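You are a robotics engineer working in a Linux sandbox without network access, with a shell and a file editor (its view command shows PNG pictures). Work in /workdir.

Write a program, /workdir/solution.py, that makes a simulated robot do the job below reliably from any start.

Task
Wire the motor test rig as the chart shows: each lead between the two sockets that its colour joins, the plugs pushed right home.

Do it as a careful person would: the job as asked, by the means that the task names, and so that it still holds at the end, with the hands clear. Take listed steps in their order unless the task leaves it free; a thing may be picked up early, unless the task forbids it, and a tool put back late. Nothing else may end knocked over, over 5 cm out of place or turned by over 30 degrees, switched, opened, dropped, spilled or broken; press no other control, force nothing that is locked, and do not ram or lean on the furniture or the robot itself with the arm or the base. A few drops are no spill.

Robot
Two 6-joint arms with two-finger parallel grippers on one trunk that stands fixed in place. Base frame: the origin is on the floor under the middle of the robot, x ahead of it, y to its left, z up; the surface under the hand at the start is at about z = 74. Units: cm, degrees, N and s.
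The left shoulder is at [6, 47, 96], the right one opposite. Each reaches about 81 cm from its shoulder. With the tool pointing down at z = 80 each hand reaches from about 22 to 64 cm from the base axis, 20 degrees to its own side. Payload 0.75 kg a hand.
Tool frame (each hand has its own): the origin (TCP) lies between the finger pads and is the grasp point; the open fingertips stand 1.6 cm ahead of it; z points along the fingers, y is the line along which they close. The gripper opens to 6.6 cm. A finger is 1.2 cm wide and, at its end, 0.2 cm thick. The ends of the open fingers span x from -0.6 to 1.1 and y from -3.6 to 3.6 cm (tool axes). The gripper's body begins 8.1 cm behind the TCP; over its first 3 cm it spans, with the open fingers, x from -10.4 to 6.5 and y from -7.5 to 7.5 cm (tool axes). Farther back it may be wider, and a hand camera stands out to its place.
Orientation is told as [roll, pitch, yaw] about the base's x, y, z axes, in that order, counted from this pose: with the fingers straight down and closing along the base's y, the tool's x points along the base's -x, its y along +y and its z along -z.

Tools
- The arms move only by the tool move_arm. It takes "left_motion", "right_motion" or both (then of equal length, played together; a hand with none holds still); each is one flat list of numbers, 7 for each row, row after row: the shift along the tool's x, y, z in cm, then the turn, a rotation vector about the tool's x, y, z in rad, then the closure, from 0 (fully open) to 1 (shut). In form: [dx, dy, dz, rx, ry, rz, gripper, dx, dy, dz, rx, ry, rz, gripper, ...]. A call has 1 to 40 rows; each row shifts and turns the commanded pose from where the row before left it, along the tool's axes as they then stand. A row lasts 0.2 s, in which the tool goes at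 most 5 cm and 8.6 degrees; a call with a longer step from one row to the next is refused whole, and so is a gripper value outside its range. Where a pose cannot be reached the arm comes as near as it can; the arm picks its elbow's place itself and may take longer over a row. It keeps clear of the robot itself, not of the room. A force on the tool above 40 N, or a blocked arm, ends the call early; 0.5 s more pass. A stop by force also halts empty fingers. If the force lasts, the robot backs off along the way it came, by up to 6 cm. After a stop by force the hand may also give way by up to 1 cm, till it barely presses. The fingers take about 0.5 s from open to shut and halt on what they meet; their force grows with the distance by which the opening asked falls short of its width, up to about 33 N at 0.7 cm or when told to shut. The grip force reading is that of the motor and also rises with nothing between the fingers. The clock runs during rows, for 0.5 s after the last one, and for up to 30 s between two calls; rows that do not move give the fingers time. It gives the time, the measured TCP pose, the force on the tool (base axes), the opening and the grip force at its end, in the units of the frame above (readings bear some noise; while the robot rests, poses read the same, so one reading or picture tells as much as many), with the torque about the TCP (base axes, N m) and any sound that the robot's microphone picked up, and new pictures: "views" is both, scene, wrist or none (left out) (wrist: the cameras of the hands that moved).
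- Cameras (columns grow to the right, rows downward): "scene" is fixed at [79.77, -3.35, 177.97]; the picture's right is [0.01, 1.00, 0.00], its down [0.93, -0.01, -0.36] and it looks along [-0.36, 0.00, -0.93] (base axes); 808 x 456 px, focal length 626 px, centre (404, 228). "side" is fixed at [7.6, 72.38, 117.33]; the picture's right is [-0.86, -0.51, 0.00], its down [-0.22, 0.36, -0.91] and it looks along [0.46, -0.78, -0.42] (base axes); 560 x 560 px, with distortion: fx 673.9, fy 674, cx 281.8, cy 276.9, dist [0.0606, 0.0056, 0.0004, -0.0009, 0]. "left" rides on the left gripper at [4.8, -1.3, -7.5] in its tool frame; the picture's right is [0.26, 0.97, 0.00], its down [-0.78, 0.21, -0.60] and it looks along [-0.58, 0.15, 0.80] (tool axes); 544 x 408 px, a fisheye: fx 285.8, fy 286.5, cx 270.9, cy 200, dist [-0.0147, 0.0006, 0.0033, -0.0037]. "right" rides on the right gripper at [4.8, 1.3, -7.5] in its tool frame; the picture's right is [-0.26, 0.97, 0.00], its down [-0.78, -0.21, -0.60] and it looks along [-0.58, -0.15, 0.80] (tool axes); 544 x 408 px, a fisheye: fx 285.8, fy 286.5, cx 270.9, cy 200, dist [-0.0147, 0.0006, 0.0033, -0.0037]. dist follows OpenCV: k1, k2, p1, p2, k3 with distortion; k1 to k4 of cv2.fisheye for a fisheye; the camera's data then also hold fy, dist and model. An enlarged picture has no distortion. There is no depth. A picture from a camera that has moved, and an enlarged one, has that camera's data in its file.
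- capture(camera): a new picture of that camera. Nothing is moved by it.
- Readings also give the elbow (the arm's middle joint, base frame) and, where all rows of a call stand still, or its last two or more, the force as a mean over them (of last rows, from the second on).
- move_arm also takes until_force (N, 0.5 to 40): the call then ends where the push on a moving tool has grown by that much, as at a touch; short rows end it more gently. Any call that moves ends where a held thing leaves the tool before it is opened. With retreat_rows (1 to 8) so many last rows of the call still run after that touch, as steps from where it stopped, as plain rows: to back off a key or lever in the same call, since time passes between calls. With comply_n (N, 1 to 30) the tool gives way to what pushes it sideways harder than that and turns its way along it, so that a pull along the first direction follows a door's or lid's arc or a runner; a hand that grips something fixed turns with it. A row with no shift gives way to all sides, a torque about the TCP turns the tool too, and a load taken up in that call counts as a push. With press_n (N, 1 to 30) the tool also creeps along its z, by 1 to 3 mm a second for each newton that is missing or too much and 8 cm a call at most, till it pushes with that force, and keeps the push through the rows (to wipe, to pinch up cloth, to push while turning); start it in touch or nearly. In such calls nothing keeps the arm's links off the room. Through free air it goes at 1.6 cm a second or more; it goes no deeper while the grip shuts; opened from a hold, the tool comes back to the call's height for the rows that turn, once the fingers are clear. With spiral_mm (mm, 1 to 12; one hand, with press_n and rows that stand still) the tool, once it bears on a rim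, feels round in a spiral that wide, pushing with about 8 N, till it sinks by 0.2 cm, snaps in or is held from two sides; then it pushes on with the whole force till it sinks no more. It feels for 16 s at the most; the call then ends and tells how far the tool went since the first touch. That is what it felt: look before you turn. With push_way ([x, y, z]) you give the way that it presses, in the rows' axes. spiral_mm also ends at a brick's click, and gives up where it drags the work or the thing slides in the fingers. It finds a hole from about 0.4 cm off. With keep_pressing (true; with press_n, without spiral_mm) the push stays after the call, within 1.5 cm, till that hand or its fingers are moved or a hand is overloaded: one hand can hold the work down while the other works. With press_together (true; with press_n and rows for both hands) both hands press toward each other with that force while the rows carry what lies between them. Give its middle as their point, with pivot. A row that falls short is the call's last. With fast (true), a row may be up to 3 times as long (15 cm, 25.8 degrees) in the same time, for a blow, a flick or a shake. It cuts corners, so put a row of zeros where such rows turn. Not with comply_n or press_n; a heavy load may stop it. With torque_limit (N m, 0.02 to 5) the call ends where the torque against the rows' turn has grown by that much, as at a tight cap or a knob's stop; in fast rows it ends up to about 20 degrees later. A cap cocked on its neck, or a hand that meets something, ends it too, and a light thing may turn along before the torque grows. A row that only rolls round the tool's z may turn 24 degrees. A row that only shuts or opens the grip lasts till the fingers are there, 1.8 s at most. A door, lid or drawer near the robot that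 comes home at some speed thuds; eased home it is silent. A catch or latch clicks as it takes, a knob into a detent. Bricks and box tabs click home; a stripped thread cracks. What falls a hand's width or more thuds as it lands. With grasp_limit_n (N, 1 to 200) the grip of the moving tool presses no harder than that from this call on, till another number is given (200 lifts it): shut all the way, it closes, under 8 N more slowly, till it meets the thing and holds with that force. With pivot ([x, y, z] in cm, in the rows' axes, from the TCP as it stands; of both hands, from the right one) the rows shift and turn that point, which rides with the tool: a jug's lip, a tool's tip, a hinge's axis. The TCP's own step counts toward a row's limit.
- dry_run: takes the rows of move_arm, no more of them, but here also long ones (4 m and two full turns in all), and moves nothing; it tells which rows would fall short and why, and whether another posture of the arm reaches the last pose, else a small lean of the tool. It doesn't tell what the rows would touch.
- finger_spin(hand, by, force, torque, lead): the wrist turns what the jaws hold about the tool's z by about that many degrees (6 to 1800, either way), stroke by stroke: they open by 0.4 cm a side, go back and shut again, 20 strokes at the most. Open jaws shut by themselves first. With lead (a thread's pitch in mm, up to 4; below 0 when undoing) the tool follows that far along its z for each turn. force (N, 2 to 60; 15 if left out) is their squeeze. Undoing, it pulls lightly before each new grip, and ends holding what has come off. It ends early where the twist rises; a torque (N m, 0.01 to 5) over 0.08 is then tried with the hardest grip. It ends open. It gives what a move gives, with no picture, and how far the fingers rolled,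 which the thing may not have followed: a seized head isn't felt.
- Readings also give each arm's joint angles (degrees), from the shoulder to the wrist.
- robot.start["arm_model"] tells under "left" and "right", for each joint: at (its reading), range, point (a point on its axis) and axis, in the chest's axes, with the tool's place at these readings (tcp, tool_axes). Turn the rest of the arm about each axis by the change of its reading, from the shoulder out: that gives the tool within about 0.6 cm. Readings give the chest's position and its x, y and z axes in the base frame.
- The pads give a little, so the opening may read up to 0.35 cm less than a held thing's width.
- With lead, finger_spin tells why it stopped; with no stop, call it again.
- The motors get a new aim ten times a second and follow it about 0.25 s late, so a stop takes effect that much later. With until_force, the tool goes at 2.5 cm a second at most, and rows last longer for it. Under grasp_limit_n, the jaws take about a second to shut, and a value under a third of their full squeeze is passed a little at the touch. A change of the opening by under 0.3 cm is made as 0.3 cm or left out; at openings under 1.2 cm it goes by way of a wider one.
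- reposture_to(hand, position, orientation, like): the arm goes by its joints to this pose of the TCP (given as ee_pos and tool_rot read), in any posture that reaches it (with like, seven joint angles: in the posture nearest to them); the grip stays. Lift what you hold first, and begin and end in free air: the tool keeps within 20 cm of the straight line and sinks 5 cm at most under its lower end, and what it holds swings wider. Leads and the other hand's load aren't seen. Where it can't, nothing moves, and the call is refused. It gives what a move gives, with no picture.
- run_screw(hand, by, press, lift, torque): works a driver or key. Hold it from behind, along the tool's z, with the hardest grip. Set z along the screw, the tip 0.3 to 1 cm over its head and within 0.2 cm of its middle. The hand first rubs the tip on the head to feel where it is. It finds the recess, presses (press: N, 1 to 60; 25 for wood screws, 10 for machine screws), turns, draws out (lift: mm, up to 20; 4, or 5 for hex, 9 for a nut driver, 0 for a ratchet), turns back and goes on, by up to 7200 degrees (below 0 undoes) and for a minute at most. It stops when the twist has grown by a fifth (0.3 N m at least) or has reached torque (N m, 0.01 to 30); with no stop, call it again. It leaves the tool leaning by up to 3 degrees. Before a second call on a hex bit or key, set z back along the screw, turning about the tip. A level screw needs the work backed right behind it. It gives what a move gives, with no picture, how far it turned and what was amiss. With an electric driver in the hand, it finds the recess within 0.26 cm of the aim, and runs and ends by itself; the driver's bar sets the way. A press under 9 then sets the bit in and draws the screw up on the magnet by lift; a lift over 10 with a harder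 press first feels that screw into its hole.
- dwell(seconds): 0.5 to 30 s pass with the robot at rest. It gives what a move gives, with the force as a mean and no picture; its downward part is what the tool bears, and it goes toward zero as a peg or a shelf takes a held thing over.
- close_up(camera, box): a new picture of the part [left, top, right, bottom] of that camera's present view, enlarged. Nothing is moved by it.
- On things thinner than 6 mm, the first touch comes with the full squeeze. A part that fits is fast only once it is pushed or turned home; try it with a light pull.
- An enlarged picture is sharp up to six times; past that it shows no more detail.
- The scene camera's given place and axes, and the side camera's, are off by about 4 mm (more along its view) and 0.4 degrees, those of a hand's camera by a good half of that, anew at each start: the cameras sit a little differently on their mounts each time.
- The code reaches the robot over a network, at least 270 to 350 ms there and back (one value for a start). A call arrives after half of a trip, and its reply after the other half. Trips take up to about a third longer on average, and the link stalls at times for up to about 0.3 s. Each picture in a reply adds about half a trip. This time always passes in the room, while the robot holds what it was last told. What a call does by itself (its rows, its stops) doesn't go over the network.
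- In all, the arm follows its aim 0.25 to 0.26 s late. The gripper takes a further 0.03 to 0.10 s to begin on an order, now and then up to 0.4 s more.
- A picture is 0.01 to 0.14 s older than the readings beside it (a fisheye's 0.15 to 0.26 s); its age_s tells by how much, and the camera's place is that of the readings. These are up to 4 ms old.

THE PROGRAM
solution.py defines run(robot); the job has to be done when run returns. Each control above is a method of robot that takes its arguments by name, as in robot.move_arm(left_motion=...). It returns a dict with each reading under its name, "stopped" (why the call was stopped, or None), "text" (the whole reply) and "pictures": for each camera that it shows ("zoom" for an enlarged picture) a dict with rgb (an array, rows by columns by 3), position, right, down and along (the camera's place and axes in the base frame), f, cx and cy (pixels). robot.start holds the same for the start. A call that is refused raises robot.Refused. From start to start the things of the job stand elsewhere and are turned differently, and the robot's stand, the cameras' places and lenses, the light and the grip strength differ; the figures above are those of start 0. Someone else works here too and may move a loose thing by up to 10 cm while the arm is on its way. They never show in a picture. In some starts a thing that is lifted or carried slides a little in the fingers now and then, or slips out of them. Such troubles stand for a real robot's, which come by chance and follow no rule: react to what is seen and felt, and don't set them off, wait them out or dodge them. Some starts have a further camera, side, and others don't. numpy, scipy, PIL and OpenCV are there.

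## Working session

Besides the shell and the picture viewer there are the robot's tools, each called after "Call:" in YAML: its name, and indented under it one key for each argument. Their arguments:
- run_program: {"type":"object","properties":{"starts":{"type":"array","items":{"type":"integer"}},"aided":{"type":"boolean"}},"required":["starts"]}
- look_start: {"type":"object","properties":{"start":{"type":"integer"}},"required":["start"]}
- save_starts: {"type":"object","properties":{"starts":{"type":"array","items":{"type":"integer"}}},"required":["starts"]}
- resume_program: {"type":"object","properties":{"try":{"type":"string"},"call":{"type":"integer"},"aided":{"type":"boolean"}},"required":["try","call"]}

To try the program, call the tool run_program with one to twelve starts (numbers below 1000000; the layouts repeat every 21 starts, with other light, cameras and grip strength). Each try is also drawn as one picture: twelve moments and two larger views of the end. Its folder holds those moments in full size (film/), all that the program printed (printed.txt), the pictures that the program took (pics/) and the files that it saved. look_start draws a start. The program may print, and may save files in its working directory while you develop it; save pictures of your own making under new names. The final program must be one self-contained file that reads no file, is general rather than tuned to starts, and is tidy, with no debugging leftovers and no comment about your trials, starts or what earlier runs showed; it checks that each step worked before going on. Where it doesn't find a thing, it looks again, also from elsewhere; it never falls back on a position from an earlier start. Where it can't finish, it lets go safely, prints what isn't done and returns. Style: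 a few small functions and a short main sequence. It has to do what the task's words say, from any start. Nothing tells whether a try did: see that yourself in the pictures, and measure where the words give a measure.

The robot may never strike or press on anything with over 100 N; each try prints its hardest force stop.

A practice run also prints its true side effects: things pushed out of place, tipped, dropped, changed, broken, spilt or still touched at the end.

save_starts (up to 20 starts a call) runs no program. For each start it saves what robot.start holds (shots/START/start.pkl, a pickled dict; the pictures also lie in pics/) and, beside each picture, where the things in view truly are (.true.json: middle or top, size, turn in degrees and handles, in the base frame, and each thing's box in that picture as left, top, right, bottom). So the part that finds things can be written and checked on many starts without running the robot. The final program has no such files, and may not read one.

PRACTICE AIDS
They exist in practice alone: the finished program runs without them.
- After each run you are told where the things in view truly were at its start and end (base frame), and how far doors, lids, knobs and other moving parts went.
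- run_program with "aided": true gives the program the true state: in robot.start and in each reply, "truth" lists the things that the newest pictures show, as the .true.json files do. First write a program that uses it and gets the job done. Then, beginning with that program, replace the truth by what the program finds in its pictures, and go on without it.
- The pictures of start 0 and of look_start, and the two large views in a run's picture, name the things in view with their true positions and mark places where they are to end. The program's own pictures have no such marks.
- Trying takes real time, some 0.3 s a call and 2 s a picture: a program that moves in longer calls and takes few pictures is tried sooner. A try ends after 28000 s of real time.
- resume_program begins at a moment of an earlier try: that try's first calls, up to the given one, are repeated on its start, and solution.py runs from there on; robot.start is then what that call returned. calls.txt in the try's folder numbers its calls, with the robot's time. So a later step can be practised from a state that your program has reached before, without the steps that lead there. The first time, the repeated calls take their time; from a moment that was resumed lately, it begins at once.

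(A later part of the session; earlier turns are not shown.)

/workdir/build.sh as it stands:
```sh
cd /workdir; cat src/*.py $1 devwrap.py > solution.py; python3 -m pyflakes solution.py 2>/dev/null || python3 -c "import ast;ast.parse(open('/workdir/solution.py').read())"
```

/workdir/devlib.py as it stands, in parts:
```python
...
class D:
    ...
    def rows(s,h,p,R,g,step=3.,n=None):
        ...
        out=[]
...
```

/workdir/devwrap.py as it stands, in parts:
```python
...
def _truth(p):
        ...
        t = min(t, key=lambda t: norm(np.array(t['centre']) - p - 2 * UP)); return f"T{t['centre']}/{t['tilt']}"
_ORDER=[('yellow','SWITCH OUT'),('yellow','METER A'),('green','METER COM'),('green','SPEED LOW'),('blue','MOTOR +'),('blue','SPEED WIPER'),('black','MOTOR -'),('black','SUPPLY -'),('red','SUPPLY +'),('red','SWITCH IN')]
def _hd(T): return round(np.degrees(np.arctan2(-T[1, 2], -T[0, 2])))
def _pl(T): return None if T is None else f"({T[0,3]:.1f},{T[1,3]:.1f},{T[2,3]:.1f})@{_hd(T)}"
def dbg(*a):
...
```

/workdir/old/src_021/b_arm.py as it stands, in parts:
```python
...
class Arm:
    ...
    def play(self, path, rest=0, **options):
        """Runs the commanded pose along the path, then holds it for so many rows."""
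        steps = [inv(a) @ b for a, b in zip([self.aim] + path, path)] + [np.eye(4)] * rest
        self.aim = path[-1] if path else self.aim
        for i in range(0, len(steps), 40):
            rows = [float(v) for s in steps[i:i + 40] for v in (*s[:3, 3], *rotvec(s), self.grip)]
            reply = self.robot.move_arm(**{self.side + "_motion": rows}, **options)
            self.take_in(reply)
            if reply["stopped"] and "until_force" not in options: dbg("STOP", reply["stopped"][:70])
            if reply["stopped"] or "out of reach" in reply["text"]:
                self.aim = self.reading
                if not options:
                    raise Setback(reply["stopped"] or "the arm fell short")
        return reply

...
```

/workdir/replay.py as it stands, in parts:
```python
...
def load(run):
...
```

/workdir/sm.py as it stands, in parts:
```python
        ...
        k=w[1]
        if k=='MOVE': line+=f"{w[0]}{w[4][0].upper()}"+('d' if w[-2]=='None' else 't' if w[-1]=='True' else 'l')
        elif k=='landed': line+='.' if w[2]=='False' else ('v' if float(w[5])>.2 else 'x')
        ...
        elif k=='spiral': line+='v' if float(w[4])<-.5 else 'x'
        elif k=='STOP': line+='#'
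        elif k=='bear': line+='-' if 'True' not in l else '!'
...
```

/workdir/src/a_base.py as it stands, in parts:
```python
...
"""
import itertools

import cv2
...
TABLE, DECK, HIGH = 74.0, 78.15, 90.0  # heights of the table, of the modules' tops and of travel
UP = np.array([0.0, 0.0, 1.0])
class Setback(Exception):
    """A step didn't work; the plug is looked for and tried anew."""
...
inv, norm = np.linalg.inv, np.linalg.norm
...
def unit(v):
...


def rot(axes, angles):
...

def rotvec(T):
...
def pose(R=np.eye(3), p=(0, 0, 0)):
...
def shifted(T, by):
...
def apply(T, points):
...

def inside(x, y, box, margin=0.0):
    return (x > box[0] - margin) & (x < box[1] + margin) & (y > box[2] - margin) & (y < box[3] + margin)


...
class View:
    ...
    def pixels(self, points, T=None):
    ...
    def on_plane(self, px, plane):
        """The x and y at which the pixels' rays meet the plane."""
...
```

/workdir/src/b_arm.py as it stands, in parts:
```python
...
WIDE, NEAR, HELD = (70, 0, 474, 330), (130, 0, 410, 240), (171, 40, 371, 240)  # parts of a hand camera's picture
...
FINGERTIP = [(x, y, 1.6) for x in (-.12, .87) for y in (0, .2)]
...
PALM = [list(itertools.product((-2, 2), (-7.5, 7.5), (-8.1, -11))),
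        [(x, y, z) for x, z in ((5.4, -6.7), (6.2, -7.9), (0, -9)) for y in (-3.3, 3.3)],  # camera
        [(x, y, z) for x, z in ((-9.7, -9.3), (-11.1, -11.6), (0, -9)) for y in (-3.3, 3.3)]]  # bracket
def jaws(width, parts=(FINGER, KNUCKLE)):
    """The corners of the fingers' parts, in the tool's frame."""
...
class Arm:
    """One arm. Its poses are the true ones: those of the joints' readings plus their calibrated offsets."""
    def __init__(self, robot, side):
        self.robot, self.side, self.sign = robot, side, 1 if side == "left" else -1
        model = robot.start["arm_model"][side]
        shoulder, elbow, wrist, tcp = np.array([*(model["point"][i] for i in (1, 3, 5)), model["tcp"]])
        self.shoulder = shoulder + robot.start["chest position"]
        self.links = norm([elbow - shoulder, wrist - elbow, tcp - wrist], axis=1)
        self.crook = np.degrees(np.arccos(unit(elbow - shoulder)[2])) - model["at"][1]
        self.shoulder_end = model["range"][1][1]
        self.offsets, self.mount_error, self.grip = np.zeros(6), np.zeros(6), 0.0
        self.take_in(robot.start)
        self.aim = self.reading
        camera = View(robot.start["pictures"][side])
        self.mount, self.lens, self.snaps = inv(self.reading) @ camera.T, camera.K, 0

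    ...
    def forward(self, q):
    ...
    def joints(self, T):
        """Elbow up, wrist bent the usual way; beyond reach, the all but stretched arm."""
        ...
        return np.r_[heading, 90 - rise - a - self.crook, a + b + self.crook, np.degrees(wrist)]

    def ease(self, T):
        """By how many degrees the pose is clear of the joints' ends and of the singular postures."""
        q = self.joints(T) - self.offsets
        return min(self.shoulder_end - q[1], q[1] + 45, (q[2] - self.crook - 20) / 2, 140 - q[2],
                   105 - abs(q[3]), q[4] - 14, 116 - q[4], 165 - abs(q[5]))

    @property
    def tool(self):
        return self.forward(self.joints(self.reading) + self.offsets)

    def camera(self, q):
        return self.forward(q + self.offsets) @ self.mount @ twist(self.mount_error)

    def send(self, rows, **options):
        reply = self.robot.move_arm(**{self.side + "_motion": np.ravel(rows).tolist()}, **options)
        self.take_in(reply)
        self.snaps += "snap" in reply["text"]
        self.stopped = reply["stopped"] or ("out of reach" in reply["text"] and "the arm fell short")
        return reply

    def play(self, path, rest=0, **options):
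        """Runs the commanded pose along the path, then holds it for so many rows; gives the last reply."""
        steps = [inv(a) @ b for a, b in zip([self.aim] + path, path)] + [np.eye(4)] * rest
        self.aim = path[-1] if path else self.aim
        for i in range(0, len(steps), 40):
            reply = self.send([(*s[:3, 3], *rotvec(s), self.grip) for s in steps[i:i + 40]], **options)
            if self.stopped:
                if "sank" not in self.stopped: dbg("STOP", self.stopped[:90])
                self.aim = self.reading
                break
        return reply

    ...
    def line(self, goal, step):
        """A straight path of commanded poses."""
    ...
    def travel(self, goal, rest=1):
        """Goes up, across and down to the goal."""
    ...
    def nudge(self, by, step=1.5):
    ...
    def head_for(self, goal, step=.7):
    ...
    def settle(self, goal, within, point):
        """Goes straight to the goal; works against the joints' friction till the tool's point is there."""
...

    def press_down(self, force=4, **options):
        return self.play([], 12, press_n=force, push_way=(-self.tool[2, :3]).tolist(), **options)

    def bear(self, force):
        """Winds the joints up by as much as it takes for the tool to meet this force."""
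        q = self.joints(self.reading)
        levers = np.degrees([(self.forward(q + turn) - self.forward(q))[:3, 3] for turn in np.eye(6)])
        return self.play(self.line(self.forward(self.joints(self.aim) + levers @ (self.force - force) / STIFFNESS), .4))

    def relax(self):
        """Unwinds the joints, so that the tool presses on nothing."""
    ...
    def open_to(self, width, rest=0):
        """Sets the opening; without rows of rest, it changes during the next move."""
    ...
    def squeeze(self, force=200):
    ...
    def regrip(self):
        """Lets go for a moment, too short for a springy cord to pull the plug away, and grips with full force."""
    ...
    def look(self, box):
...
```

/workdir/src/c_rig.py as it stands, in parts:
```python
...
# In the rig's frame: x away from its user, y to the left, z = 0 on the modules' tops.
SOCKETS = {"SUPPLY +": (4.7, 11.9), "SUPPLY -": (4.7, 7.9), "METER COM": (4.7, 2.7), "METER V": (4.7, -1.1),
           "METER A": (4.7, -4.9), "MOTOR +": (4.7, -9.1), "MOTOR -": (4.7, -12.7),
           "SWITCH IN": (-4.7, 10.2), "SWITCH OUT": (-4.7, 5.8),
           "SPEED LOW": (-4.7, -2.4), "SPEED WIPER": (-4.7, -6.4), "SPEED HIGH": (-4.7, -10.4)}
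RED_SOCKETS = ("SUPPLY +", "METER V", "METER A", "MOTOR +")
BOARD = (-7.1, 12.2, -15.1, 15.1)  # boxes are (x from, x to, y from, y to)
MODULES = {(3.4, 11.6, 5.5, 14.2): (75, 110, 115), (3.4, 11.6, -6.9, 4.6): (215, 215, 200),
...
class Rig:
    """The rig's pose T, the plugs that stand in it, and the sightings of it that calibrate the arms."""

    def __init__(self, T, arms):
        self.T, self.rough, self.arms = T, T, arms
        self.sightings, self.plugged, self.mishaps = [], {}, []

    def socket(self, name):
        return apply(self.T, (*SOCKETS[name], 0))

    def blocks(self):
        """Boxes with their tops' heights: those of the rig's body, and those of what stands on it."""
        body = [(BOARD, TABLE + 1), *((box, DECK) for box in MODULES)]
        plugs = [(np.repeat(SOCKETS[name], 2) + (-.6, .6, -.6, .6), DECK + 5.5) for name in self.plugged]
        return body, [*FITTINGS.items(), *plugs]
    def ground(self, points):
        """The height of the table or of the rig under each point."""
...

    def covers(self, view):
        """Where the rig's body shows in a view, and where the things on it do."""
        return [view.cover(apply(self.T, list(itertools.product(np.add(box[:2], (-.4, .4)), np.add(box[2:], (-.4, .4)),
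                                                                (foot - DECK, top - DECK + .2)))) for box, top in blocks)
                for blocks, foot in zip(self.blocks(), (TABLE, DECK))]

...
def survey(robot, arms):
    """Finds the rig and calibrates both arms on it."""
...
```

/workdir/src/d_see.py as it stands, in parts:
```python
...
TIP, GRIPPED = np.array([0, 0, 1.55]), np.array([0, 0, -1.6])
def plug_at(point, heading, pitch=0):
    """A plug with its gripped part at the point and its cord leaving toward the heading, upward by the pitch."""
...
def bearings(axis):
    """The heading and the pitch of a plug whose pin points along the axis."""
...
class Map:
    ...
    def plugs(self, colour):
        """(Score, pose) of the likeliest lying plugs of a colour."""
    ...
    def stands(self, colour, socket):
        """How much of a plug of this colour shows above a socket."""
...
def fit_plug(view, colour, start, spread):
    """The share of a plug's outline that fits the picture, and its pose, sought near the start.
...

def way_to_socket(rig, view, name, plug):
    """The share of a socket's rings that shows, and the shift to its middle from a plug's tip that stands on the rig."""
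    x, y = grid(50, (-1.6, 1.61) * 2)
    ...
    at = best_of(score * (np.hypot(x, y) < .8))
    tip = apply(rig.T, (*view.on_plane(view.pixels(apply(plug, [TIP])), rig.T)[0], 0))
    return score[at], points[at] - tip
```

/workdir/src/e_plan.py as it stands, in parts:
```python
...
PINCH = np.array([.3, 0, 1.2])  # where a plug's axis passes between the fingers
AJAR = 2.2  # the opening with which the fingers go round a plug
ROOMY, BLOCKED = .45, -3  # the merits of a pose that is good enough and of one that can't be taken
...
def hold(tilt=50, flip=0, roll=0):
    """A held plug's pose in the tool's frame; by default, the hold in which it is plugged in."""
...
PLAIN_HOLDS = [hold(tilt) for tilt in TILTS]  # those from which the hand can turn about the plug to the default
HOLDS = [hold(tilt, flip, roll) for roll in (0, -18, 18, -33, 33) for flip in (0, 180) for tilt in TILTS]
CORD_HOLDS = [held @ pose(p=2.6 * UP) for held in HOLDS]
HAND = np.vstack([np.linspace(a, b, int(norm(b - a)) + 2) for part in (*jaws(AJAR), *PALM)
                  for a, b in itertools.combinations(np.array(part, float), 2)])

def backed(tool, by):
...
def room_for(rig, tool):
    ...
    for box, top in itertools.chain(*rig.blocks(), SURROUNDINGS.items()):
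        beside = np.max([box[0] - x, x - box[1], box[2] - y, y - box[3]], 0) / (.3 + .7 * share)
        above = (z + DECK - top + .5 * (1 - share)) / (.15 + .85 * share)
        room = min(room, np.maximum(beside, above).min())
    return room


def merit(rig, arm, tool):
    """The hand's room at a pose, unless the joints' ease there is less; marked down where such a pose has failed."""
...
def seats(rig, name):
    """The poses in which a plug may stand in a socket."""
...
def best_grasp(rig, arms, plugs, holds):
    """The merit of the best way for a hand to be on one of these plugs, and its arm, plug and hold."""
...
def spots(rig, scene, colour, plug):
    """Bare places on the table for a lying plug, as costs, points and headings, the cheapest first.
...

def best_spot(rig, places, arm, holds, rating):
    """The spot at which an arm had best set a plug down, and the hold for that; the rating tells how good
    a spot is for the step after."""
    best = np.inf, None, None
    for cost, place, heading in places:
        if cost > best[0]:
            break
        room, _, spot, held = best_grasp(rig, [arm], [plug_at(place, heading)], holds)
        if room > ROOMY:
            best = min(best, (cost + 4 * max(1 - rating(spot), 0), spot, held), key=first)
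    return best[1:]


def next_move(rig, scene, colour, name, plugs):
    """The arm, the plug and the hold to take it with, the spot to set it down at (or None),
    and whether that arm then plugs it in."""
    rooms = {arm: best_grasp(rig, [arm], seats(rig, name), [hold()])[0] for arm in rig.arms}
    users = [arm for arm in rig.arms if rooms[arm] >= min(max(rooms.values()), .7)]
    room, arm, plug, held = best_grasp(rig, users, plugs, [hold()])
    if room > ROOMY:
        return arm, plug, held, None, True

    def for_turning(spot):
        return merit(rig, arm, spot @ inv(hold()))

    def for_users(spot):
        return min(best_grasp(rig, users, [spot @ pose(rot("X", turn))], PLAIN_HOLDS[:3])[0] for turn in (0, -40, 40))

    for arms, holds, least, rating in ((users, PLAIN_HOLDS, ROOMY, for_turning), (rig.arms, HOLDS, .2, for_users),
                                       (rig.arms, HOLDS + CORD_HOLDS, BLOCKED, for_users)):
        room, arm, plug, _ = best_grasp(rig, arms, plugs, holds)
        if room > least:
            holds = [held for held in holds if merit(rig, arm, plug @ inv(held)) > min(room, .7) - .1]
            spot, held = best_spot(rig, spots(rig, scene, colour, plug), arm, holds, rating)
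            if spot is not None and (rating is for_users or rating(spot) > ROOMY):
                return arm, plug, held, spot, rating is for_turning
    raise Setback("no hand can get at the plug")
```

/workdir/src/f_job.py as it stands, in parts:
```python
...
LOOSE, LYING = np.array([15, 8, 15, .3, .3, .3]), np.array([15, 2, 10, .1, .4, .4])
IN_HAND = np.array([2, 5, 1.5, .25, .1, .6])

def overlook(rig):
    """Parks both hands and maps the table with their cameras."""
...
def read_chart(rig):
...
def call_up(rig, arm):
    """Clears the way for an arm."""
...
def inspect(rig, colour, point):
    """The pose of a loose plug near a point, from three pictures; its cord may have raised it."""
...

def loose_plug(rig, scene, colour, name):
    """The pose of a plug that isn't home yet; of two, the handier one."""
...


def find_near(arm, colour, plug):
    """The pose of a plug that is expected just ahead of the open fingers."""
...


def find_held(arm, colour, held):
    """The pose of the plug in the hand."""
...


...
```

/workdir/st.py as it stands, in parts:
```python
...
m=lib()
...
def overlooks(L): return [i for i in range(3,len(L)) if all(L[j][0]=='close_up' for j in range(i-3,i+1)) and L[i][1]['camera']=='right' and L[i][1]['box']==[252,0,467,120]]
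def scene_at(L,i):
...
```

View /workdir/v/m.png

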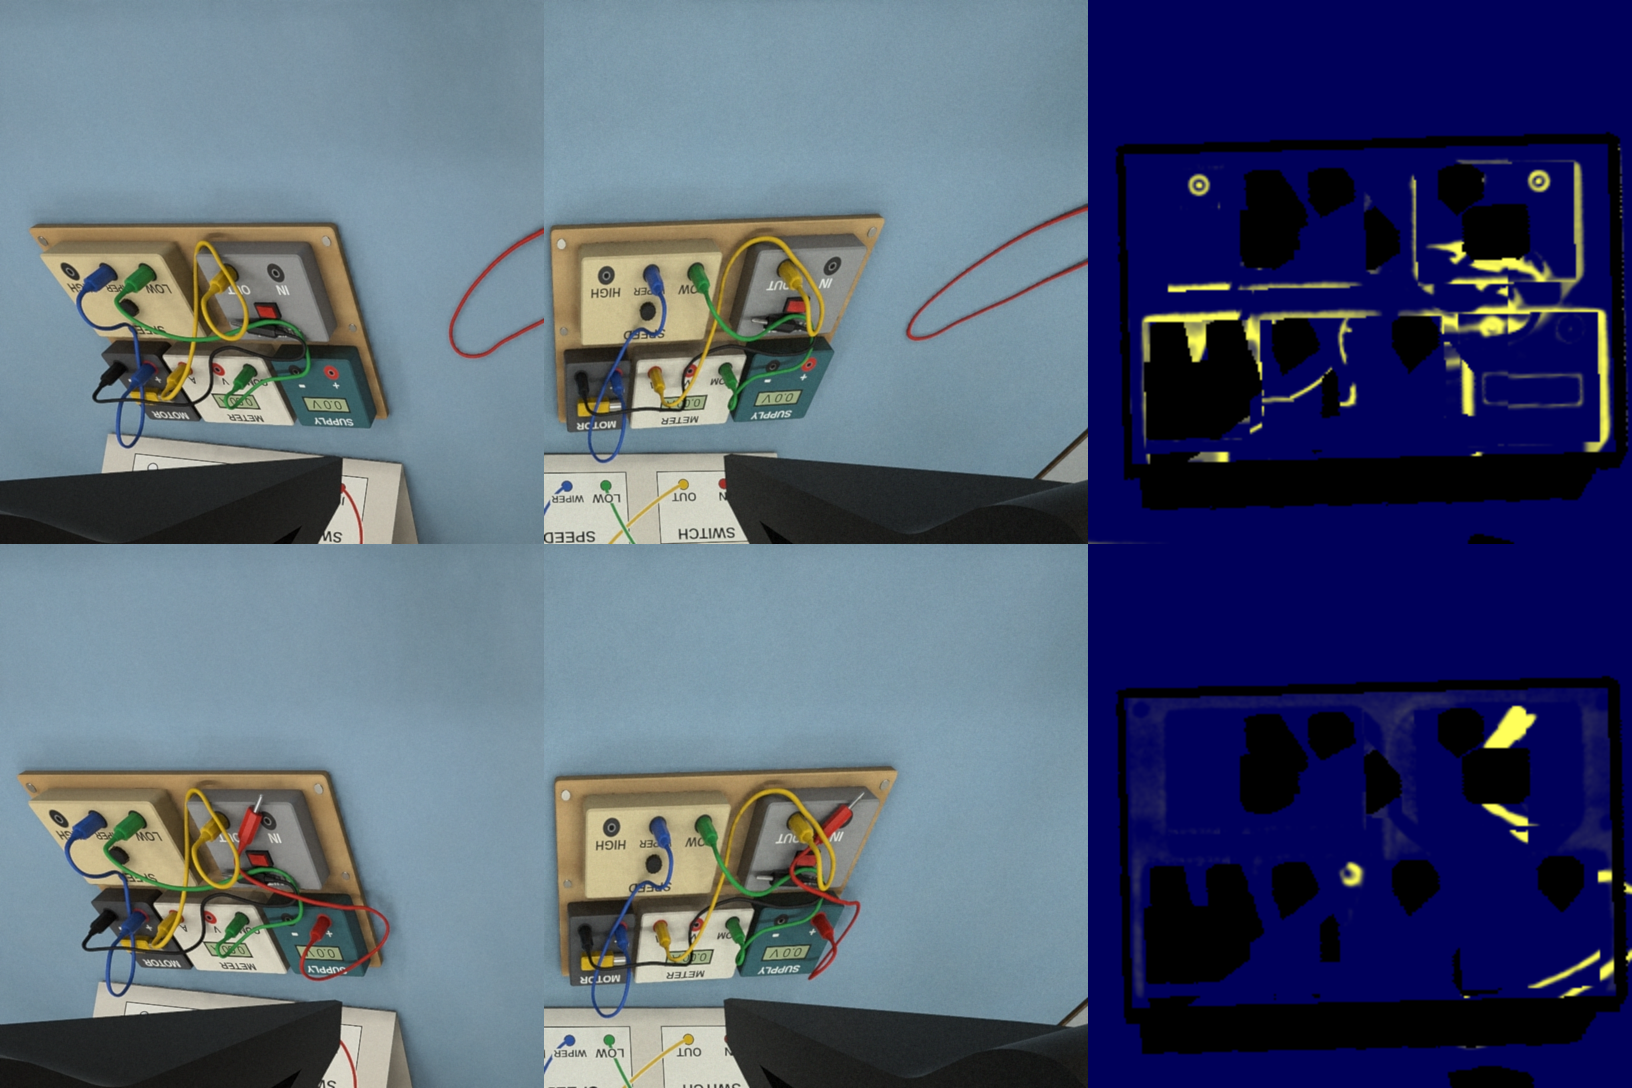

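```bash
cd /workdir && cp -r src old/src_027 && python3 - <<'E'
import re
def sub(f,a,b,n=1):
    s=open(f).read(); assert s.count(a)>=1,(f,a); open(f,'w').write(s.replace(a,b) if n==0 else s.replace(a,b,n))
# ---- base
sub('src/a_base.py','''def inside(x, y, box, margin=0.0):
    return (x > box[0] - margin) & (x < box[1] + margin) & (y > box[2] - margin) & (y < box[3] + margin)
''','''def beyond(x, y, box):
    """How far a point lies beyond each side of a box: (x from, x to, y from, y to)."""
    return np.array([box[0] - x, x - box[1], box[2] - y, y - box[3]])


def inside(x, y, box, margin=0.0):
    return beyond(x, y, box).max(0) < margin
''')
# ---- arm
sub('src/b_arm.py','''        self.offsets, self.mount_error, self.grip = np.zeros(6), np.zeros(6), 0.0
''','''        self.offsets, self.mount_error = np.zeros(6), np.zeros(6)
        self.grip, self.snaps, self.held = 0.0, 0, np.eye(4)
''')
sub('src/b_arm.py','self.mount, self.lens, self.snaps = inv(self.reading) @ camera.T, camera.K, 0','self.mount, self.lens = inv(self.reading) @ camera.T, camera.K')
sub('src/b_arm.py','''    def camera(self, q):''','''    @property
    def plug(self):
        return self.tool @ self.held

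    def camera(self, q):''')
sub('src/b_arm.py','''    def press_down(self, force=4, **options):
        return self.play([], 12, press_n=force, push_way=(-self.tool[2, :3]).tolist(), **options)
''','''    def press_down(self, force=4, **options):
        self.play([], 12, press_n=force, push_way=(-self.tool[2, :3]).tolist(), **options)

    def drag(self, by):
        self.play(self.line(shifted(self.aim, by), .3), press_n=2, push_way=(-self.tool[2, :3]).tolist())
''')
sub('src/b_arm.py','        return self.play(self.line(self.forward(self.joints(self.aim)','        self.play(self.line(self.forward(self.joints(self.aim)')
sub('src/b_arm.py','''then holds it for so many rows; gives the last reply."""''','''then holds it for so many rows."""''')
sub('src/b_arm.py','''            reply = self.send([(*s[:3, 3]''','''            self.send([(*s[:3, 3]''')
sub('src/b_arm.py','''                break
        return reply

    def go(''','''                break

    def go(''')
sub('src/b_arm.py','''"the arm fell short")
        return reply
''','''"the arm fell short")
''')
# ---- rig
sub('src/c_rig.py','''SOCKETS = {"SUPPLY +": (4.7, 11.9), "SUPPLY -": (4.7, 7.9), "METER COM": (4.7, 2.7), "METER V": (4.7, -1.1),
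           "METER A": (4.7, -4.9), "MOTOR +": (4.7, -9.1), "MOTOR -": (4.7, -12.7),
           "SWITCH IN": (-4.7, 10.2), "SWITCH OUT": (-4.7, 5.8),
           "SPEED LOW": (-4.7, -2.4), "SPEED WIPER": (-4.7, -6.4), "SPEED HIGH": (-4.7, -10.4)}
''','''# The sockets come in an order in which the plugs that are home leave the hand room for the next.
SOCKETS = {"SWITCH OUT": (-4.7, 5.8), "METER V": (4.7, -1.1), "METER A": (4.7, -4.9), "MOTOR +": (4.7, -9.1),
           "SPEED WIPER": (-4.7, -6.4), "MOTOR -": (4.7, -12.7), "SUPPLY -": (4.7, 7.9), "METER COM": (4.7, 2.7),
           "SPEED LOW": (-4.7, -2.4), "SPEED HIGH": (-4.7, -10.4), "SUPPLY +": (4.7, 11.9), "SWITCH IN": (-4.7, 10.2)}
''')
sub('src/c_rig.py','BOARD = (-7.1, 12.2, -15.1, 15.1)  # boxes are (x from, x to, y from, y to)','BOARD = (-7.1, 12.2, -15.1, 15.1)')
sub('src/c_rig.py','''    """The rig's pose T, the plugs that stand in it, and the sightings of it that calibrate the arms."""

    def __init__(self, T, arms):
        self.T, self.rough, self.arms = T, T, arms
        self.sightings, self.plugged, self.mishaps = [], {}, []
''','''    """The rig's pose T, the sightings of it that calibrate the arms, and how the work on it stands."""

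    def __init__(self, T, arms):
        self.T, self.rough, self.arms, self.sightings = T, T, arms, []
        self.plugged, self.entered = {}, set()  # sockets with a plug home (and its colour), and with a pin in them
        self.tried, self.mishaps = [], []  # the tool's poses in the present attempt, and those that have failed
''')
sub('src/c_rig.py','''    def covers(self, view):''','''    def edge_near(self, point):
        """How far a point lies outside the board, and the outward direction there."""
        gaps = beyond(*apply(inv(self.T), point)[:2], BOARD)
        return gaps.max(), self.T[:3, :2] @ ((-1, 0), (1, 0), (0, -1), (0, 1))[gaps.argmax()]

    def covers(self, view):''')
# ---- see
sub('src/d_see.py','''def way_to_socket(rig, view, name, plug):
    """The share of a socket's rings that shows, and the shift to its middle from a plug's tip that stands on the rig."""''','''def way_to_socket(rig, view, name, point):
    """The share of a socket's rings that shows, and the shift to its middle from where a point shows on the rig."""''')
sub('src/d_see.py','''    tip = apply(rig.T, (*view.on_plane(view.pixels(apply(plug, [TIP])), rig.T)[0], 0))
    return score[at], points[at] - tip''','''    return score[at], points[at] - apply(rig.T, (*view.on_plane(view.pixels([point]), rig.T)[0], 0))''')
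# ---- plan
sub('src/e_plan.py','''HAND = np.vstack([np.linspace(a, b, int(norm(b - a)) + 2) for part in (*jaws(AJAR), *PALM)
''','''SIGHT = [(4.8, -1.3, -7.5), (4.8, 1.3, -7.5), (2.8, 0, -1.5)]  # through which the camera sees the held plug
HAND = np.vstack([np.linspace(a, b, int(norm(b - a)) + 2) for part in (*jaws(AJAR), *PALM, SIGHT)
''')
sub('src/e_plan.py','''        beside = np.max([box[0] - x, x - box[1], box[2] - y, y - box[3]], 0) / (.3 + .7 * share)
        above = (z + DECK - top + .5 * (1 - share)) / (.15 + .85 * share)
        room = min(room, np.maximum(beside, above).min())
''','''        may_touch = top < apply(tool, PINCH)[2] - .25
        above = (z + DECK - top + .5 * (1 - share) * may_touch) / (.15 + .85 * share)
        room = min(room, np.maximum(beyond(x, y, box).max(0) / (.3 + .7 * share), above).min())
''')
s=open('src/e_plan.py').read(); s=s[:s.index('def best_spot(')]
s+='''def best_spot(rig, places, arm, holds, rating):
    """The spot at which an arm had best set a plug down, and the hold for that; the rating tells how good
    a spot is for the step after."""
    best = np.inf, None, None
    for cost, place, heading in places:
        if cost > best[0] or not holds:
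            break
        spot = plug_at(place, heading)
        room, _, _, held = best_grasp(rig, [arm], [shifted(spot, .4 * UP)], holds)
        if room > ROOMY:
            best = min(best, (cost + 4 * max(1 - rating(spot), 0), spot, held), key=first)
    return best[1:]


def good_holds(rig, arm, plug, holds, least):
    """Of the holds with which an arm can take a plug, the best and those that are nearly as good."""
    merits = [merit(rig, arm, plug @ inv(held)) for held in holds]
    return [held for held, room in zip(holds, merits) if room > max(least, min(max(merits), .7) - .1)]


def next_move(rig, scene, colour, name, plug):
    """What to do with a loose plug, the arm and the hold for that, and the spot to set it down at."""
    def by_merit(arms, holds):
        return sorted(arms, key=lambda arm: -best_grasp(rig, [arm], [plug], holds)[0])

    def for_turning(spot):
        return merit(rig, arm, spot @ inv(hold()))

    def for_users(spot):
        return min(best_grasp(rig, users, [spot @ pose(rot("X", turn))], PLAIN_HOLDS[:3])[0] for turn in (0, -40, 40))

    rooms = {arm: best_grasp(rig, [arm], seats(rig, name), [hold()])[0] for arm in rig.arms}
    users = [arm for arm in rig.arms if rooms[arm] >= min(max(rooms.values()), .7)]
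    room, arm, _, held = best_grasp(rig, users, [plug], [hold()])
    if room > ROOMY:
        return "take", arm, held, None
    places = spots(rig, scene, colour, plug)
    for arm in by_merit(users, PLAIN_HOLDS):
        spot, held = best_spot(rig, places, arm, good_holds(rig, arm, plug, PLAIN_HOLDS, ROOMY), for_turning)
        if spot is not None and for_turning(spot) > ROOMY:
            return "turn", arm, held, spot
    gap, outward = rig.edge_near(apply(plug, GRIPPED))
    for holds, least in ((HOLDS, .2), (HOLDS + CORD_HOLDS, BLOCKED)):
        for arm in by_merit(rig.arms, holds):
            spot, held = best_spot(rig, places, arm, good_holds(rig, arm, plug, holds, least), for_users)
            if spot is not None:
                return "lay out", arm, held, spot
        if -1.5 < gap < 4 and plug[2, 3] < TABLE + 2.5 and outward @ rig.T[:3, 0] < .5:
            _, arm, _, held = best_grasp(rig, rig.arms, [shifted(plug, UP + .5 * outward)], HOLDS)
            return "rake", arm, held, None
    raise Setback("no hand can get at the plug")
'''
open('src/e_plan.py','w').write(s)
# ---- job
s=open('src/f_job.py').read()
a=s.index('def loose_plug('); b=s.index('def find_near(')
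s=s[:a]+'''def loose_plug(rig, scene, colour):
    """The pose of a plug that isn't home yet; of two, the one nearer to the rig, which the other would drag against it."""
    found = [(score, apply(plug, GRIPPED)) for score, plug in scene.plugs(colour)]
    dbg("plugs", colour, *[f"{s:.2f}{np.round(p, 1)}" for s, p in found[:3]])
    count = 2 - list(rig.plugged.values()).count(colour)
    likely = [point for score, point in found[:count] if score > found[0][0] - .25]
    others = [point for _, point in found[len(likely):]]
    for point in sorted(likely, key=lambda point: rig.edge_near(point)[0]) + [T[:3, 3] for T in rig.mishaps[-1:]] + others:
        plug = inspect(rig, colour, point)
        if plug is not None and all(norm(plug[:3, 3] - rig.socket(name)) > 1.2 for name in rig.plugged):
            return plug
    raise Setback("no plug is in sight")


'''+s[b:]
a=s.index('def find_held(')
s=s[:a]+'''def find_held(arm, colour):
    """Notes the pose of the plug in the hand; tells whether it showed well enough for that."""
    if arm.width < .85:
        raise Setback("the plug slipped out")
    share, plug = fit_plug(arm.look(HELD), colour, arm.plug, IN_HAND)
    dbg("held", share, arm.width, (inv(arm.tool @ hold()) @ plug)[:3, 3], np.degrees(rotvec(inv(arm.tool @ hold()) @ plug)), _truth(plug[:3, 3] - 2 * UP))
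    if share > .5:
        arm.held = inv(arm.tool) @ plug
    return share > .5


def gap_under(rig, arm, colour, name, home):
    """How far a plug that stands in its socket, between the open fingers, is short of home."""
    view = arm.look(HELD)
    share, plug = fit_plug(view, colour, shifted(home, .2 * UP), UPRIGHT)
    shown, way = way_to_socket(rig, view, name, plug[:3, 3])
    dbg("gap", name.replace(" ", "_"), colour, share, shown, home[:3, 3], plug[:3, 3] - home[:3, 3], home[:3, :3].T @ way, _truth(home[:3, 3]))
    return _true_gap(home[:3, 3])


# ---------------------------------------------------------------- getting hold of a plug

def pick(rig, arm, colour, plug, deeper):
    """Closes the fingers on a plug; with their tips down on the ground, if that is at most so much deeper."""
    arm.open_to(AJAR + .8)
    arm.travel(backed(plug @ inv(arm.held), 4))
    arm.settle(shifted(plug @ inv(arm.held), 1.5 * UP), .3, PINCH)
    plug = find_near(arm, colour, plug)
    tool = plug @ inv(arm.held)
    tips = apply(tool, np.vstack(jaws(AJAR, [FINGERTIP])))
    arm.open_to(AJAR)
    arm.settle(shifted(tool, .5 * UP), .2, PINCH)
    if min(tips[:, 2] - rig.ground(tips)) < deeper:
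        arm.press_down()
    else:
        arm.settle(backed(tool, -.25), .2, PINCH)
    arm.open_to(0, 4)
    arm.relax()
    dbg("grip", arm.width, (inv(plug) @ arm.plug)[:3, 3], _truth(plug[:3, 3] - 2 * UP))


def rake(rig, arm, plug):
    """Drags a plug that lies against the rig away from it, with the tips of the shut fingers; gives where to."""
    point = apply(plug, GRIPPED)
    outward = rig.edge_near(point)[1]
    start = pose((plug @ inv(arm.held))[:3, :3], point - .6 * outward + UP) @ pose(p=(-.4, 0, -1.6))
    arm.open_to(0)
    arm.travel(backed(start, 3))
    arm.settle(start, .2, PINCH)
    arm.press_down(2)
    dbg("rake", apply(arm.tool, (.4, 0, 1.6)) - point, _truth(point - 2 * UP))
    arm.drag(5 * outward)
    dbg("raked", apply(arm.tool, (.4, 0, 1.6)) - point, _truth(point - 2 * UP))
    arm.relax()
    return shifted(plug, 2 * outward)


def set_down(rig, arm, spot):
    """Lowers the held plug onto a spot; gives the pose in which it lies."""
    rig.tried.append(spot @ inv(arm.held))
    arm.travel(shifted(rig.tried[-1], 3 * UP))
    arm.settle(shifted(rig.tried[-1], UP), .5, PINCH)
    arm.press_down()
    arm.relax()
    return plug_at((*apply(arm.plug, GRIPPED)[:2], spot[2, 3]), bearings(arm.plug[:3, 2])[0])


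def turn_grip(arm, plug):
    """Turns the hand about a plug that has been set down, into the default hold, with the lightest of grips."""
    arm.squeeze(3)
    arm.held = hold()
    arm.head_for(shifted(plug @ inv(arm.held), .3 * UP))
    arm.press_down()
    dbg("turned", arm.width, (inv(plug) @ arm.plug)[:3, 3], np.degrees(rotvec(inv(plug) @ arm.plug)), _truth(plug[:3, 3] - 2 * UP))
    arm.regrip()
    dbg("regrip", arm.width, _truth(plug[:3, 3] - 2 * UP))
    arm.relax()


def let_go(arm):
    arm.open_to(AJAR + .3, 2)
    arm.play(arm.line(backed(arm.aim, 5), 1))


def fetch(rig, scene, colour, name):
    """Gets a plug into the default hold, by way of spots on the table where need be; gives the arm that has it."""
    plug = loose_plug(rig, scene, colour)
    for _ in range(3):
        move, arm, held, spot = next_move(rig, scene, colour, name, plug)
        dbg("MOVE", name, arm.side, _pl(plug), Rotation.from_matrix(held[:3, :3].T).as_euler("ZXY", True).round(), round(merit(rig, arm, plug @ inv(held)), 2), _pl(spot), move)
        call_up(rig, arm)
        arm.held, rig.tried, keeps = held, [plug @ inv(held)], move in ("take", "turn")
        if move == "rake":
            plug = rake(rig, arm, plug)
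        else:
            pick(rig, arm, colour, plug, .5 if keeps else 1.5)
            if not (.9 if keeps else .1) < arm.width < 1.3:
                raise Setback("the fingers didn't close on the plug alone")
        if spot is not None:
            plug = set_down(rig, arm, spot)
        if move == "turn":
            turn_grip(arm, plug)
        if keeps:
            return arm
        let_go(arm)
        rig.tried, plug = [], inspect(rig, colour, apply(plug, GRIPPED))
        if plug is None:
            break
    raise Setback("the plug didn't stay where it was put")


# ---------------------------------------------------------------- plugging in

def depth(arm, home):
    return home[2, 3] - apply(arm.plug, TIP)[2]


def hover(arm, home, shift, within, drop=1.2):
    """Lowers the held plug, by the drop, to just over the rig, so far from its socket.

    Pressed down, it will stray outward; so it is held a little inward."""
    inward = unit((arm.shoulder - home[:3, 3]) * (1, 1, 0))
    tool = shifted(home, shift + .12 * inward + .3 * UP) @ pose(p=-TIP) @ inv(arm.held)
    arm.head_for(shifted(tool, drop * UP), 1)
    arm.settle(tool, within, apply(arm.held, TIP))


def roomiest(rig, arm, home, shifts):
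    return max(shifts, key=lambda shift: merit(rig, arm, shifted(home, shift + UP) @ inv(arm.held)))


def shove(arm, forces, enough):
    """Pushes ever harder on a plug in its socket, rocking it, till it snaps in or the hand has gone far enough."""
    arm.snaps = 0
    for step, force in enumerate(forces):
        if arm.snaps or enough():
            break
        arm.bear(rot("Z", 135 * step) @ (5 * (step > 2), 0, force))
        dbg("  bear", force, apply(arm.plug, TIP), arm.force, arm.snaps > 0, _truth(arm.plug[:3, 3] - UP))
    arm.relax()


def enter(rig, arm, name, home, doubt):
    """Lets the hovering pin feel its way into the socket; tells whether it is in."""
    arm.press_down(6, spiral_mm=doubt)
    dbg("spiral", apply(arm.plug, TIP) - home[:3, 3], arm.force, _truth(home[:3, 3]))
    shove(arm, (14, 20), lambda: not .45 < depth(arm, home) < 1.7)
    if depth(arm, home) > .75:
        rig.entered.add(name)
        home[:2, 3] = apply(arm.plug, (0, 0, 1))[:2]
    return name in rig.entered


def touch_down(rig, arm, colour, name, home):
    """Sets the pin down beside the socket, where the picture shows how far off it is. Gives the plug's pose
    at home as the arm reads it, and the doubt about that in mm."""
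    shifts = [.7 * rot("Z", angle)[:, 0] for angle in range(0, 360, 30)]
    hover(arm, home, roomiest(rig, arm, home, [s for s in shifts if rig.ground(home[:3, 3] + 3 * s) == DECK]), .25)
    arm.press_down()
    find_held(arm, colour)
    tip = apply(arm.plug, TIP)
    shown, way = way_to_socket(rig, arm.view, name, tip)
    dbg("way", shown, home[:3, :3].T @ way, home[:3, :3].T @ (tip + way - rig.socket(name)), _truth(tip))
    arm.relax()
    arm.nudge(2 * UP)
    return (pose(home[:3, :3], tip + way), 3) if shown > .3 and abs(tip[2] - DECK) < .4 else (home.copy(), 6)


def insert(rig, arm, colour, name):
    """Carries the plug that has been picked up to its socket and gets the pin in; gives the plug's pose at home."""
    arm.nudge(5 * UP)
    seen = find_held(arm, colour)
    seat = best_grasp(rig, [arm], seats(rig, name), [arm.held])[2]
    rig.tried.append(seat @ inv(arm.held))
    dbg("seat", name, merit(rig, arm, rig.tried[-1]), np.degrees(np.arctan2(-seat[1, 0], -seat[0, 0])))
    arm.travel(shifted(rig.tried[-1], 8 * UP), 2)
    for _ in range(3):
        if not (find_held(arm, colour) or seen):
            raise Setback("the plug lies askew in the fingers")
        home, doubt = touch_down(rig, arm, colour, name, seat)
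        hover(arm, home, 0, .1)
        if enter(rig, arm, name, home, doubt):
            return home
        arm.nudge(4 * UP)
    raise Setback("the pin didn't find the socket")


def insert_sideways(rig, arm, colour, name, home):
    """Pulls the plug out and brings it back low and from one side, to push away a cord that was caught under it."""
    shove(arm, (-10, -16, -21, -25, -28, -28, -28), lambda: depth(arm, home) < -.2)
    dbg("PULLED", depth(arm, home), arm.width, _truth(home[:3, 3]))
    if depth(arm, home) > .3 or arm.width < .85:
        raise Setback("the plug is stuck short of home")
    rig.entered.remove(name)
    arm.nudge(8 * UP)
    find_held(arm, colour)
    side = roomiest(rig, arm, home, [rig.T[:3, :3] @ rot("Z", angle)[:, 0] * 3.5 for angle in range(90, 271, 30)])
    dbg("side", side, merit(rig, arm, shifted(home, side + UP) @ inv(arm.held)))
    rig.mishaps += [shifted(home, side + UP) @ inv(arm.held)] * 3
    hover(arm, home, side, .4)
    hover(arm, home, -side / 3, .3, 0)
    find_held(arm, colour)
    hover(arm, home, 0, .1, 0)
    if not enter(rig, arm, name, home, 4):
        raise Setback("the pin didn't find the socket")


def push_home(rig, arm, colour, name, home):
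    """Tells whether the plug that stands in a socket is, or can be pushed, right home; if not, the hand keeps it.

    It is taken anew for each push: let go, it rights itself, and tilted it would jam."""
    arm.held = hold()
    for forces in ((14, 21, 26, 29), (14, 21, 26, 29, 31, 33), (14, 21, 26, 29, 31, 33), ()):
        arm.open_to(AJAR, 3)
        arm.settle(shifted(home, .45 * UP) @ inv(arm.held), .15, PINCH)
        gap = gap_under(rig, arm, colour, name, home)
        if gap is not None and gap < .12:
            return True
        arm.open_to(0, 4)
        dbg("regrasp", 0, arm.width, apply(arm.plug, TIP) - home[:3, 3], _truth(home[:3, 3]))
        if not .9 < arm.width < 1.3:
            if gap is None:
                rig.entered.remove(name)
            raise Setback("the plug couldn't be taken in its socket")
        shove(arm, forces, lambda: depth(arm, home) > 1.7)
    return False


def plug_in(rig, scene, colour, name):
    if name in rig.entered and scene.stands(colour, rig.socket(name)) > .45:
        _, arm, home, held = best_grasp(rig, rig.arms, seats(rig, name), [hold()])
        dbg("STANDING", name)
        rig.tried.append(home @ inv(held))
        arm.open_to(AJAR + .8)
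        arm.travel(backed(shifted(home, UP) @ inv(held), 4))
        arm.settle(backed(shifted(home, UP) @ inv(held), 2), .3, PINCH)
    else:
        rig.entered.discard(name)
        arm = fetch(rig, scene, colour, name)
        home = insert(rig, arm, colour, name)
    for tries_left in (3, 2, 1, 0):
        if push_home(rig, arm, colour, name, home):
            break
        if not tries_left:
            raise Setback("the plug doesn't go right home")
        insert_sideways(rig, arm, colour, name, home)
    rig.plugged[name] = colour
    dbg("DONE", name, _truth(rig.socket(name)))
    let_go(arm)


def give_up(rig, scene, colour, name):
    """Frees the hands after a setback. A plug is left in its socket or on the table, not in the air or on the rig."""
    for arm in rig.arms:
        if arm.grip < 1:
            continue
        arm.relax()
        if name not in rig.entered and arm.width > .2 and apply(arm.tool, PINCH)[2] > TABLE + 3:
            spot = best_spot(rig, spots(rig, scene, colour, arm.plug), arm, [arm.held], lambda _: 1)[0]
            if spot is not None:
                with contextlib.suppress(Setback):
                    set_down(rig, arm, spot)
        let_go(arm)


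# ---------------------------------------------------------------- the job

def wire(rig, wiring):
    """Fills the sockets, lead by lead; one that resists is put off. Gives those that are left."""
    rank = list(SOCKETS).index
    leads = sorted(wiring, key=lambda colour: min(map(rank, wiring[colour])))
    colours = {name: colour for colour in leads for name in sorted(wiring[colour], key=rank)}
    setbacks = dict.fromkeys(colours, 0)
    while True:
        scene = overlook(rig)
        rig.plugged = {name: colour for name, colour in rig.plugged.items() if scene.stands(colour, rig.socket(name)) > .45}
        left = [name for name in colours if name not in rig.plugged]
        name = min(left, key=lambda name: setbacks[name] // 4, default=None)
        if not name or setbacks[name] >= 8:
            return left
        try:
            rig.tried = []
            plug_in(rig, scene, colours[name], name)
        except Setback as setback:
            dbg("SETBACK", setback)
            setbacks[name] += 1
            rig.mishaps += rig.tried[-1:]
            give_up(rig, scene, colours[name], name)


def run(robot):
    arms = [Arm(robot, side) for side in ("left", "right")]
    rig = survey(robot, arms)
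    overlook(rig)
    print("left:", wire(rig, read_chart(rig)))
'''
s=s.replace("IN_HAND = np.array([2, 5, 1.5, .25, .1, .6])","IN_HAND, UPRIGHT = np.array([2, 5, 1.5, .25, .1, .6]), np.array([2, 2, 5, .15, .15, .4])")
open('src/f_job.py','w').write(s)
sub('src/a_base.py','import itertools\n','import contextlib\nimport itertools\n')
sub('devwrap.py','_ORDER=[','''def _true_gap(p):
    t = [t for t in _robot.log[-1][2].get('truth', []) if t['name'].endswith(' plug') and norm(np.array(t['centre']) - p - 1.3 * UP) < 1]
    return t[0]['centre'][2] - 79.3 if t else None
_ORDER=[''')
sub('sm.py','''('d' if w[-2]=='None' else 't' if w[-1]=='True' else 'l')''','''{'take':'d','turn':'t','out':'l','rake':'k','True':'t','False':'l'}[w[-1]]''')
sub('sm.py','''        elif k=='STOP':''','''        elif k=='PULLED': line+=' PULL '
        elif k=='STOP':''')
E
cat > /tmp/e5.py <<'E'


def run(robot):
    arms = [Arm(robot, side) for side in ("left", "right")]
    rig = survey(robot, arms)
    k = int(abs(robot.start['left_ee_pos'][0] * 100)) % 3
    for colour, name, where in (("blue", "MOTOR +", (4.5, -15.75, 0)), ("blue", "MOTOR +", (-3, -15.75, 0)), ("yellow", "SWITCH OUT", (-3, 15.75, 0)), ("yellow", "SWITCH OUT", (-7.75, 4, 90))):
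        try:
            scene = overlook(rig)
            plug = loose_plug(rig, scene, colour)
            spot = plug_at(np.r_[apply(rig.T, (*where[:2], 0))[:2], TABLE + 1.2], where[2])
            opts = [(min(merit(rig, a, plug @ inv(h)), merit(rig, a, shifted(spot, .8 * UP) @ inv(h))), a, h) for a in arms for h in HOLDS]
            room, arm, arm.held = max(opts, key=first)
            dbg("PLACE", where, room, arm.side)
            if room < -1:
                continue
            pick(rig, arm, colour, plug, 1.5)
            arm.travel(shifted(spot @ inv(arm.held), 3 * UP))
            arm.settle(shifted(spot @ inv(arm.held), .6 * UP), .1, PINCH)
            arm.press_down(); arm.relax()
            arm.open_to(1.6, 3)
            arm.play(arm.line(backed(arm.aim, 5), 1))
            plug = spot
            for i in range(4):
                plug = inspect(rig, colour, apply(plug, GRIPPED))
                if plug is None:
                    dbg("LOST"); break
                move, arm, held, sp = next_move(rig, scene, colour, name, plug)
                dbg("EDGE", rig.edge_near(apply(plug, GRIPPED))[0], move, arm.side, Rotation.from_matrix(held[:3, :3].T).as_euler("ZXY", True).round(), round(merit(rig, arm, plug @ inv(held)), 2))
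                call_up(rig, arm); arm.held = held
                if move != "rake":
                    pick(rig, arm, colour, plug, 1.5)
                    if arm.width > .2:
                        set_down(rig, arm, sp if sp is not None else shifted(plug, 3 * rig.edge_near(apply(plug, GRIPPED))[1]))
                    let_go(arm)
                    break
                plug = rake(rig, arm, plug)
                let_go(arm)
        except Setback as e:
            dbg("SETBACK", e); give_up(rig, scene, colour, name)
E
sh build.sh /tmp/e5.py; python3 t_nm.py 2>&1 | tail -1; cat > t_nm.py <<'E'
from st import *
import time,re
for spec in sys.argv[1:]:
    run,i,col,name=spec.split(':'); L=load('runs/'+run); i=max(j for j in overlooks(L) if j<=int(i)); rig,scene=scene_at(L,i)
    P=scene.plugs(col)[0][1]; t=time.time()
    try:
        move,arm,held,spot=m.next_move(rig,scene,col,name,P); print(spec,move,arm.side,P[:3,3],m.Rotation.from_matrix(held[:3,:3].T).as_euler("ZXY",True).round(),spot is not None and (spot[:3,3],m.bearings(spot[:3,2])),round(time.time()-t,1))
    except m.Setback as e: print(spec,e,round(time.time()-t,1))
E
python3 t_nm.py "027_start9:460:blue:SPEED WIPER" "027_start11:370:blue:SPEED WIPER" "027_start7:397:green:SPEED LOW" "027_start7:539:blue:SPEED WIPER" "027_start0:41:yellow:SWITCH OUT" "027_start0:98:yellow:METER A"; cat replay.py
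```

```text
027_start9:460:blue:SPEED WIPER rake right [ 53.02 -30.87  74.55] [ -33.    0. -110.] False 0.4
027_start11:370:blue:SPEED WIPER rake right [ 53.83 -21.17  74.55] [147.   0. 115.] False 0.4
027_start7:397:green:SPEED LOW rake left [44.95 11.65 74.55] [ 33.   0. -95.] False 0.4
027_start7:539:blue:SPEED WIPER rake right [ 42.33 -21.67  74.55] [-33.   0. -95.] False 0.4
027_start0:41:yellow:SWITCH OUT take left [40.58 23.16 74.55] [ -0.   0. -50.] False 0.0
027_start0:98:yellow:METER A lay out left [41.83 15.7  74.55] [ 18.   0. -95.] (array([31.61,  2.49, 74.55]), array([-30.,   0.])) 2.1
import pickle,glob,cv2,numpy as np,types,sys,os
def load(run):
    L=pickle.load(open(f'{run}/log.pkl','rb'))
    files=sorted(glob.glob(f'{run}/pics/*.png'),key=lambda f:int(os.path.basename(f).split('_')[0])); used=set()
    for name,k,r in L:
        for c,p in r['pictures'].items():
            f=next((f for f in files if f not in used and f.endswith(f'_{c}.png')),None); used.add(f); p['file']=f
    return L
def fill(r):
    r=dict(r); r['pictures']={c:dict(p,rgb=cv2.imread(p['file'])[...,::-1].copy()) for c,p in r['pictures'].items() if p['file']}; return r
class End(BaseException): pass
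class Replay:
    class Refused(Exception): pass
    def __init__(s,run,upto=1e9):
        s.L=load(run); s.i=0; s.start=fill(s.L[0][2]); s.upto=upto
    def __getattr__(s,name):
        def f(**k):
            s.i+=1
            if s.i>=min(len(s.L),s.upto+1): raise End('end')
            if s.L[s.i][0]!=name: raise End(f'diverged at {s.i}: {name} vs {s.L[s.i][0]}')
            return fill(s.L[s.i][2])
        return f
def module(path):
    m=types.ModuleType('sol'); exec(compile(open(path).read(),path,'exec'),m.__dict__); m._live=True; return m
def lib():
    m=types.ModuleType('sol'); src=''.join(open(f).read() for f in sorted(glob.glob('/workdir/src/*.py')))
    open('/tmp/lib.py','w').write(src); exec(compile(src,'/tmp/lib.py','exec'),m.__dict__); m.dbg=lambda *a:None; return m
np.set_printoptions(suppress=True,precision=2,linewidth=200)
```

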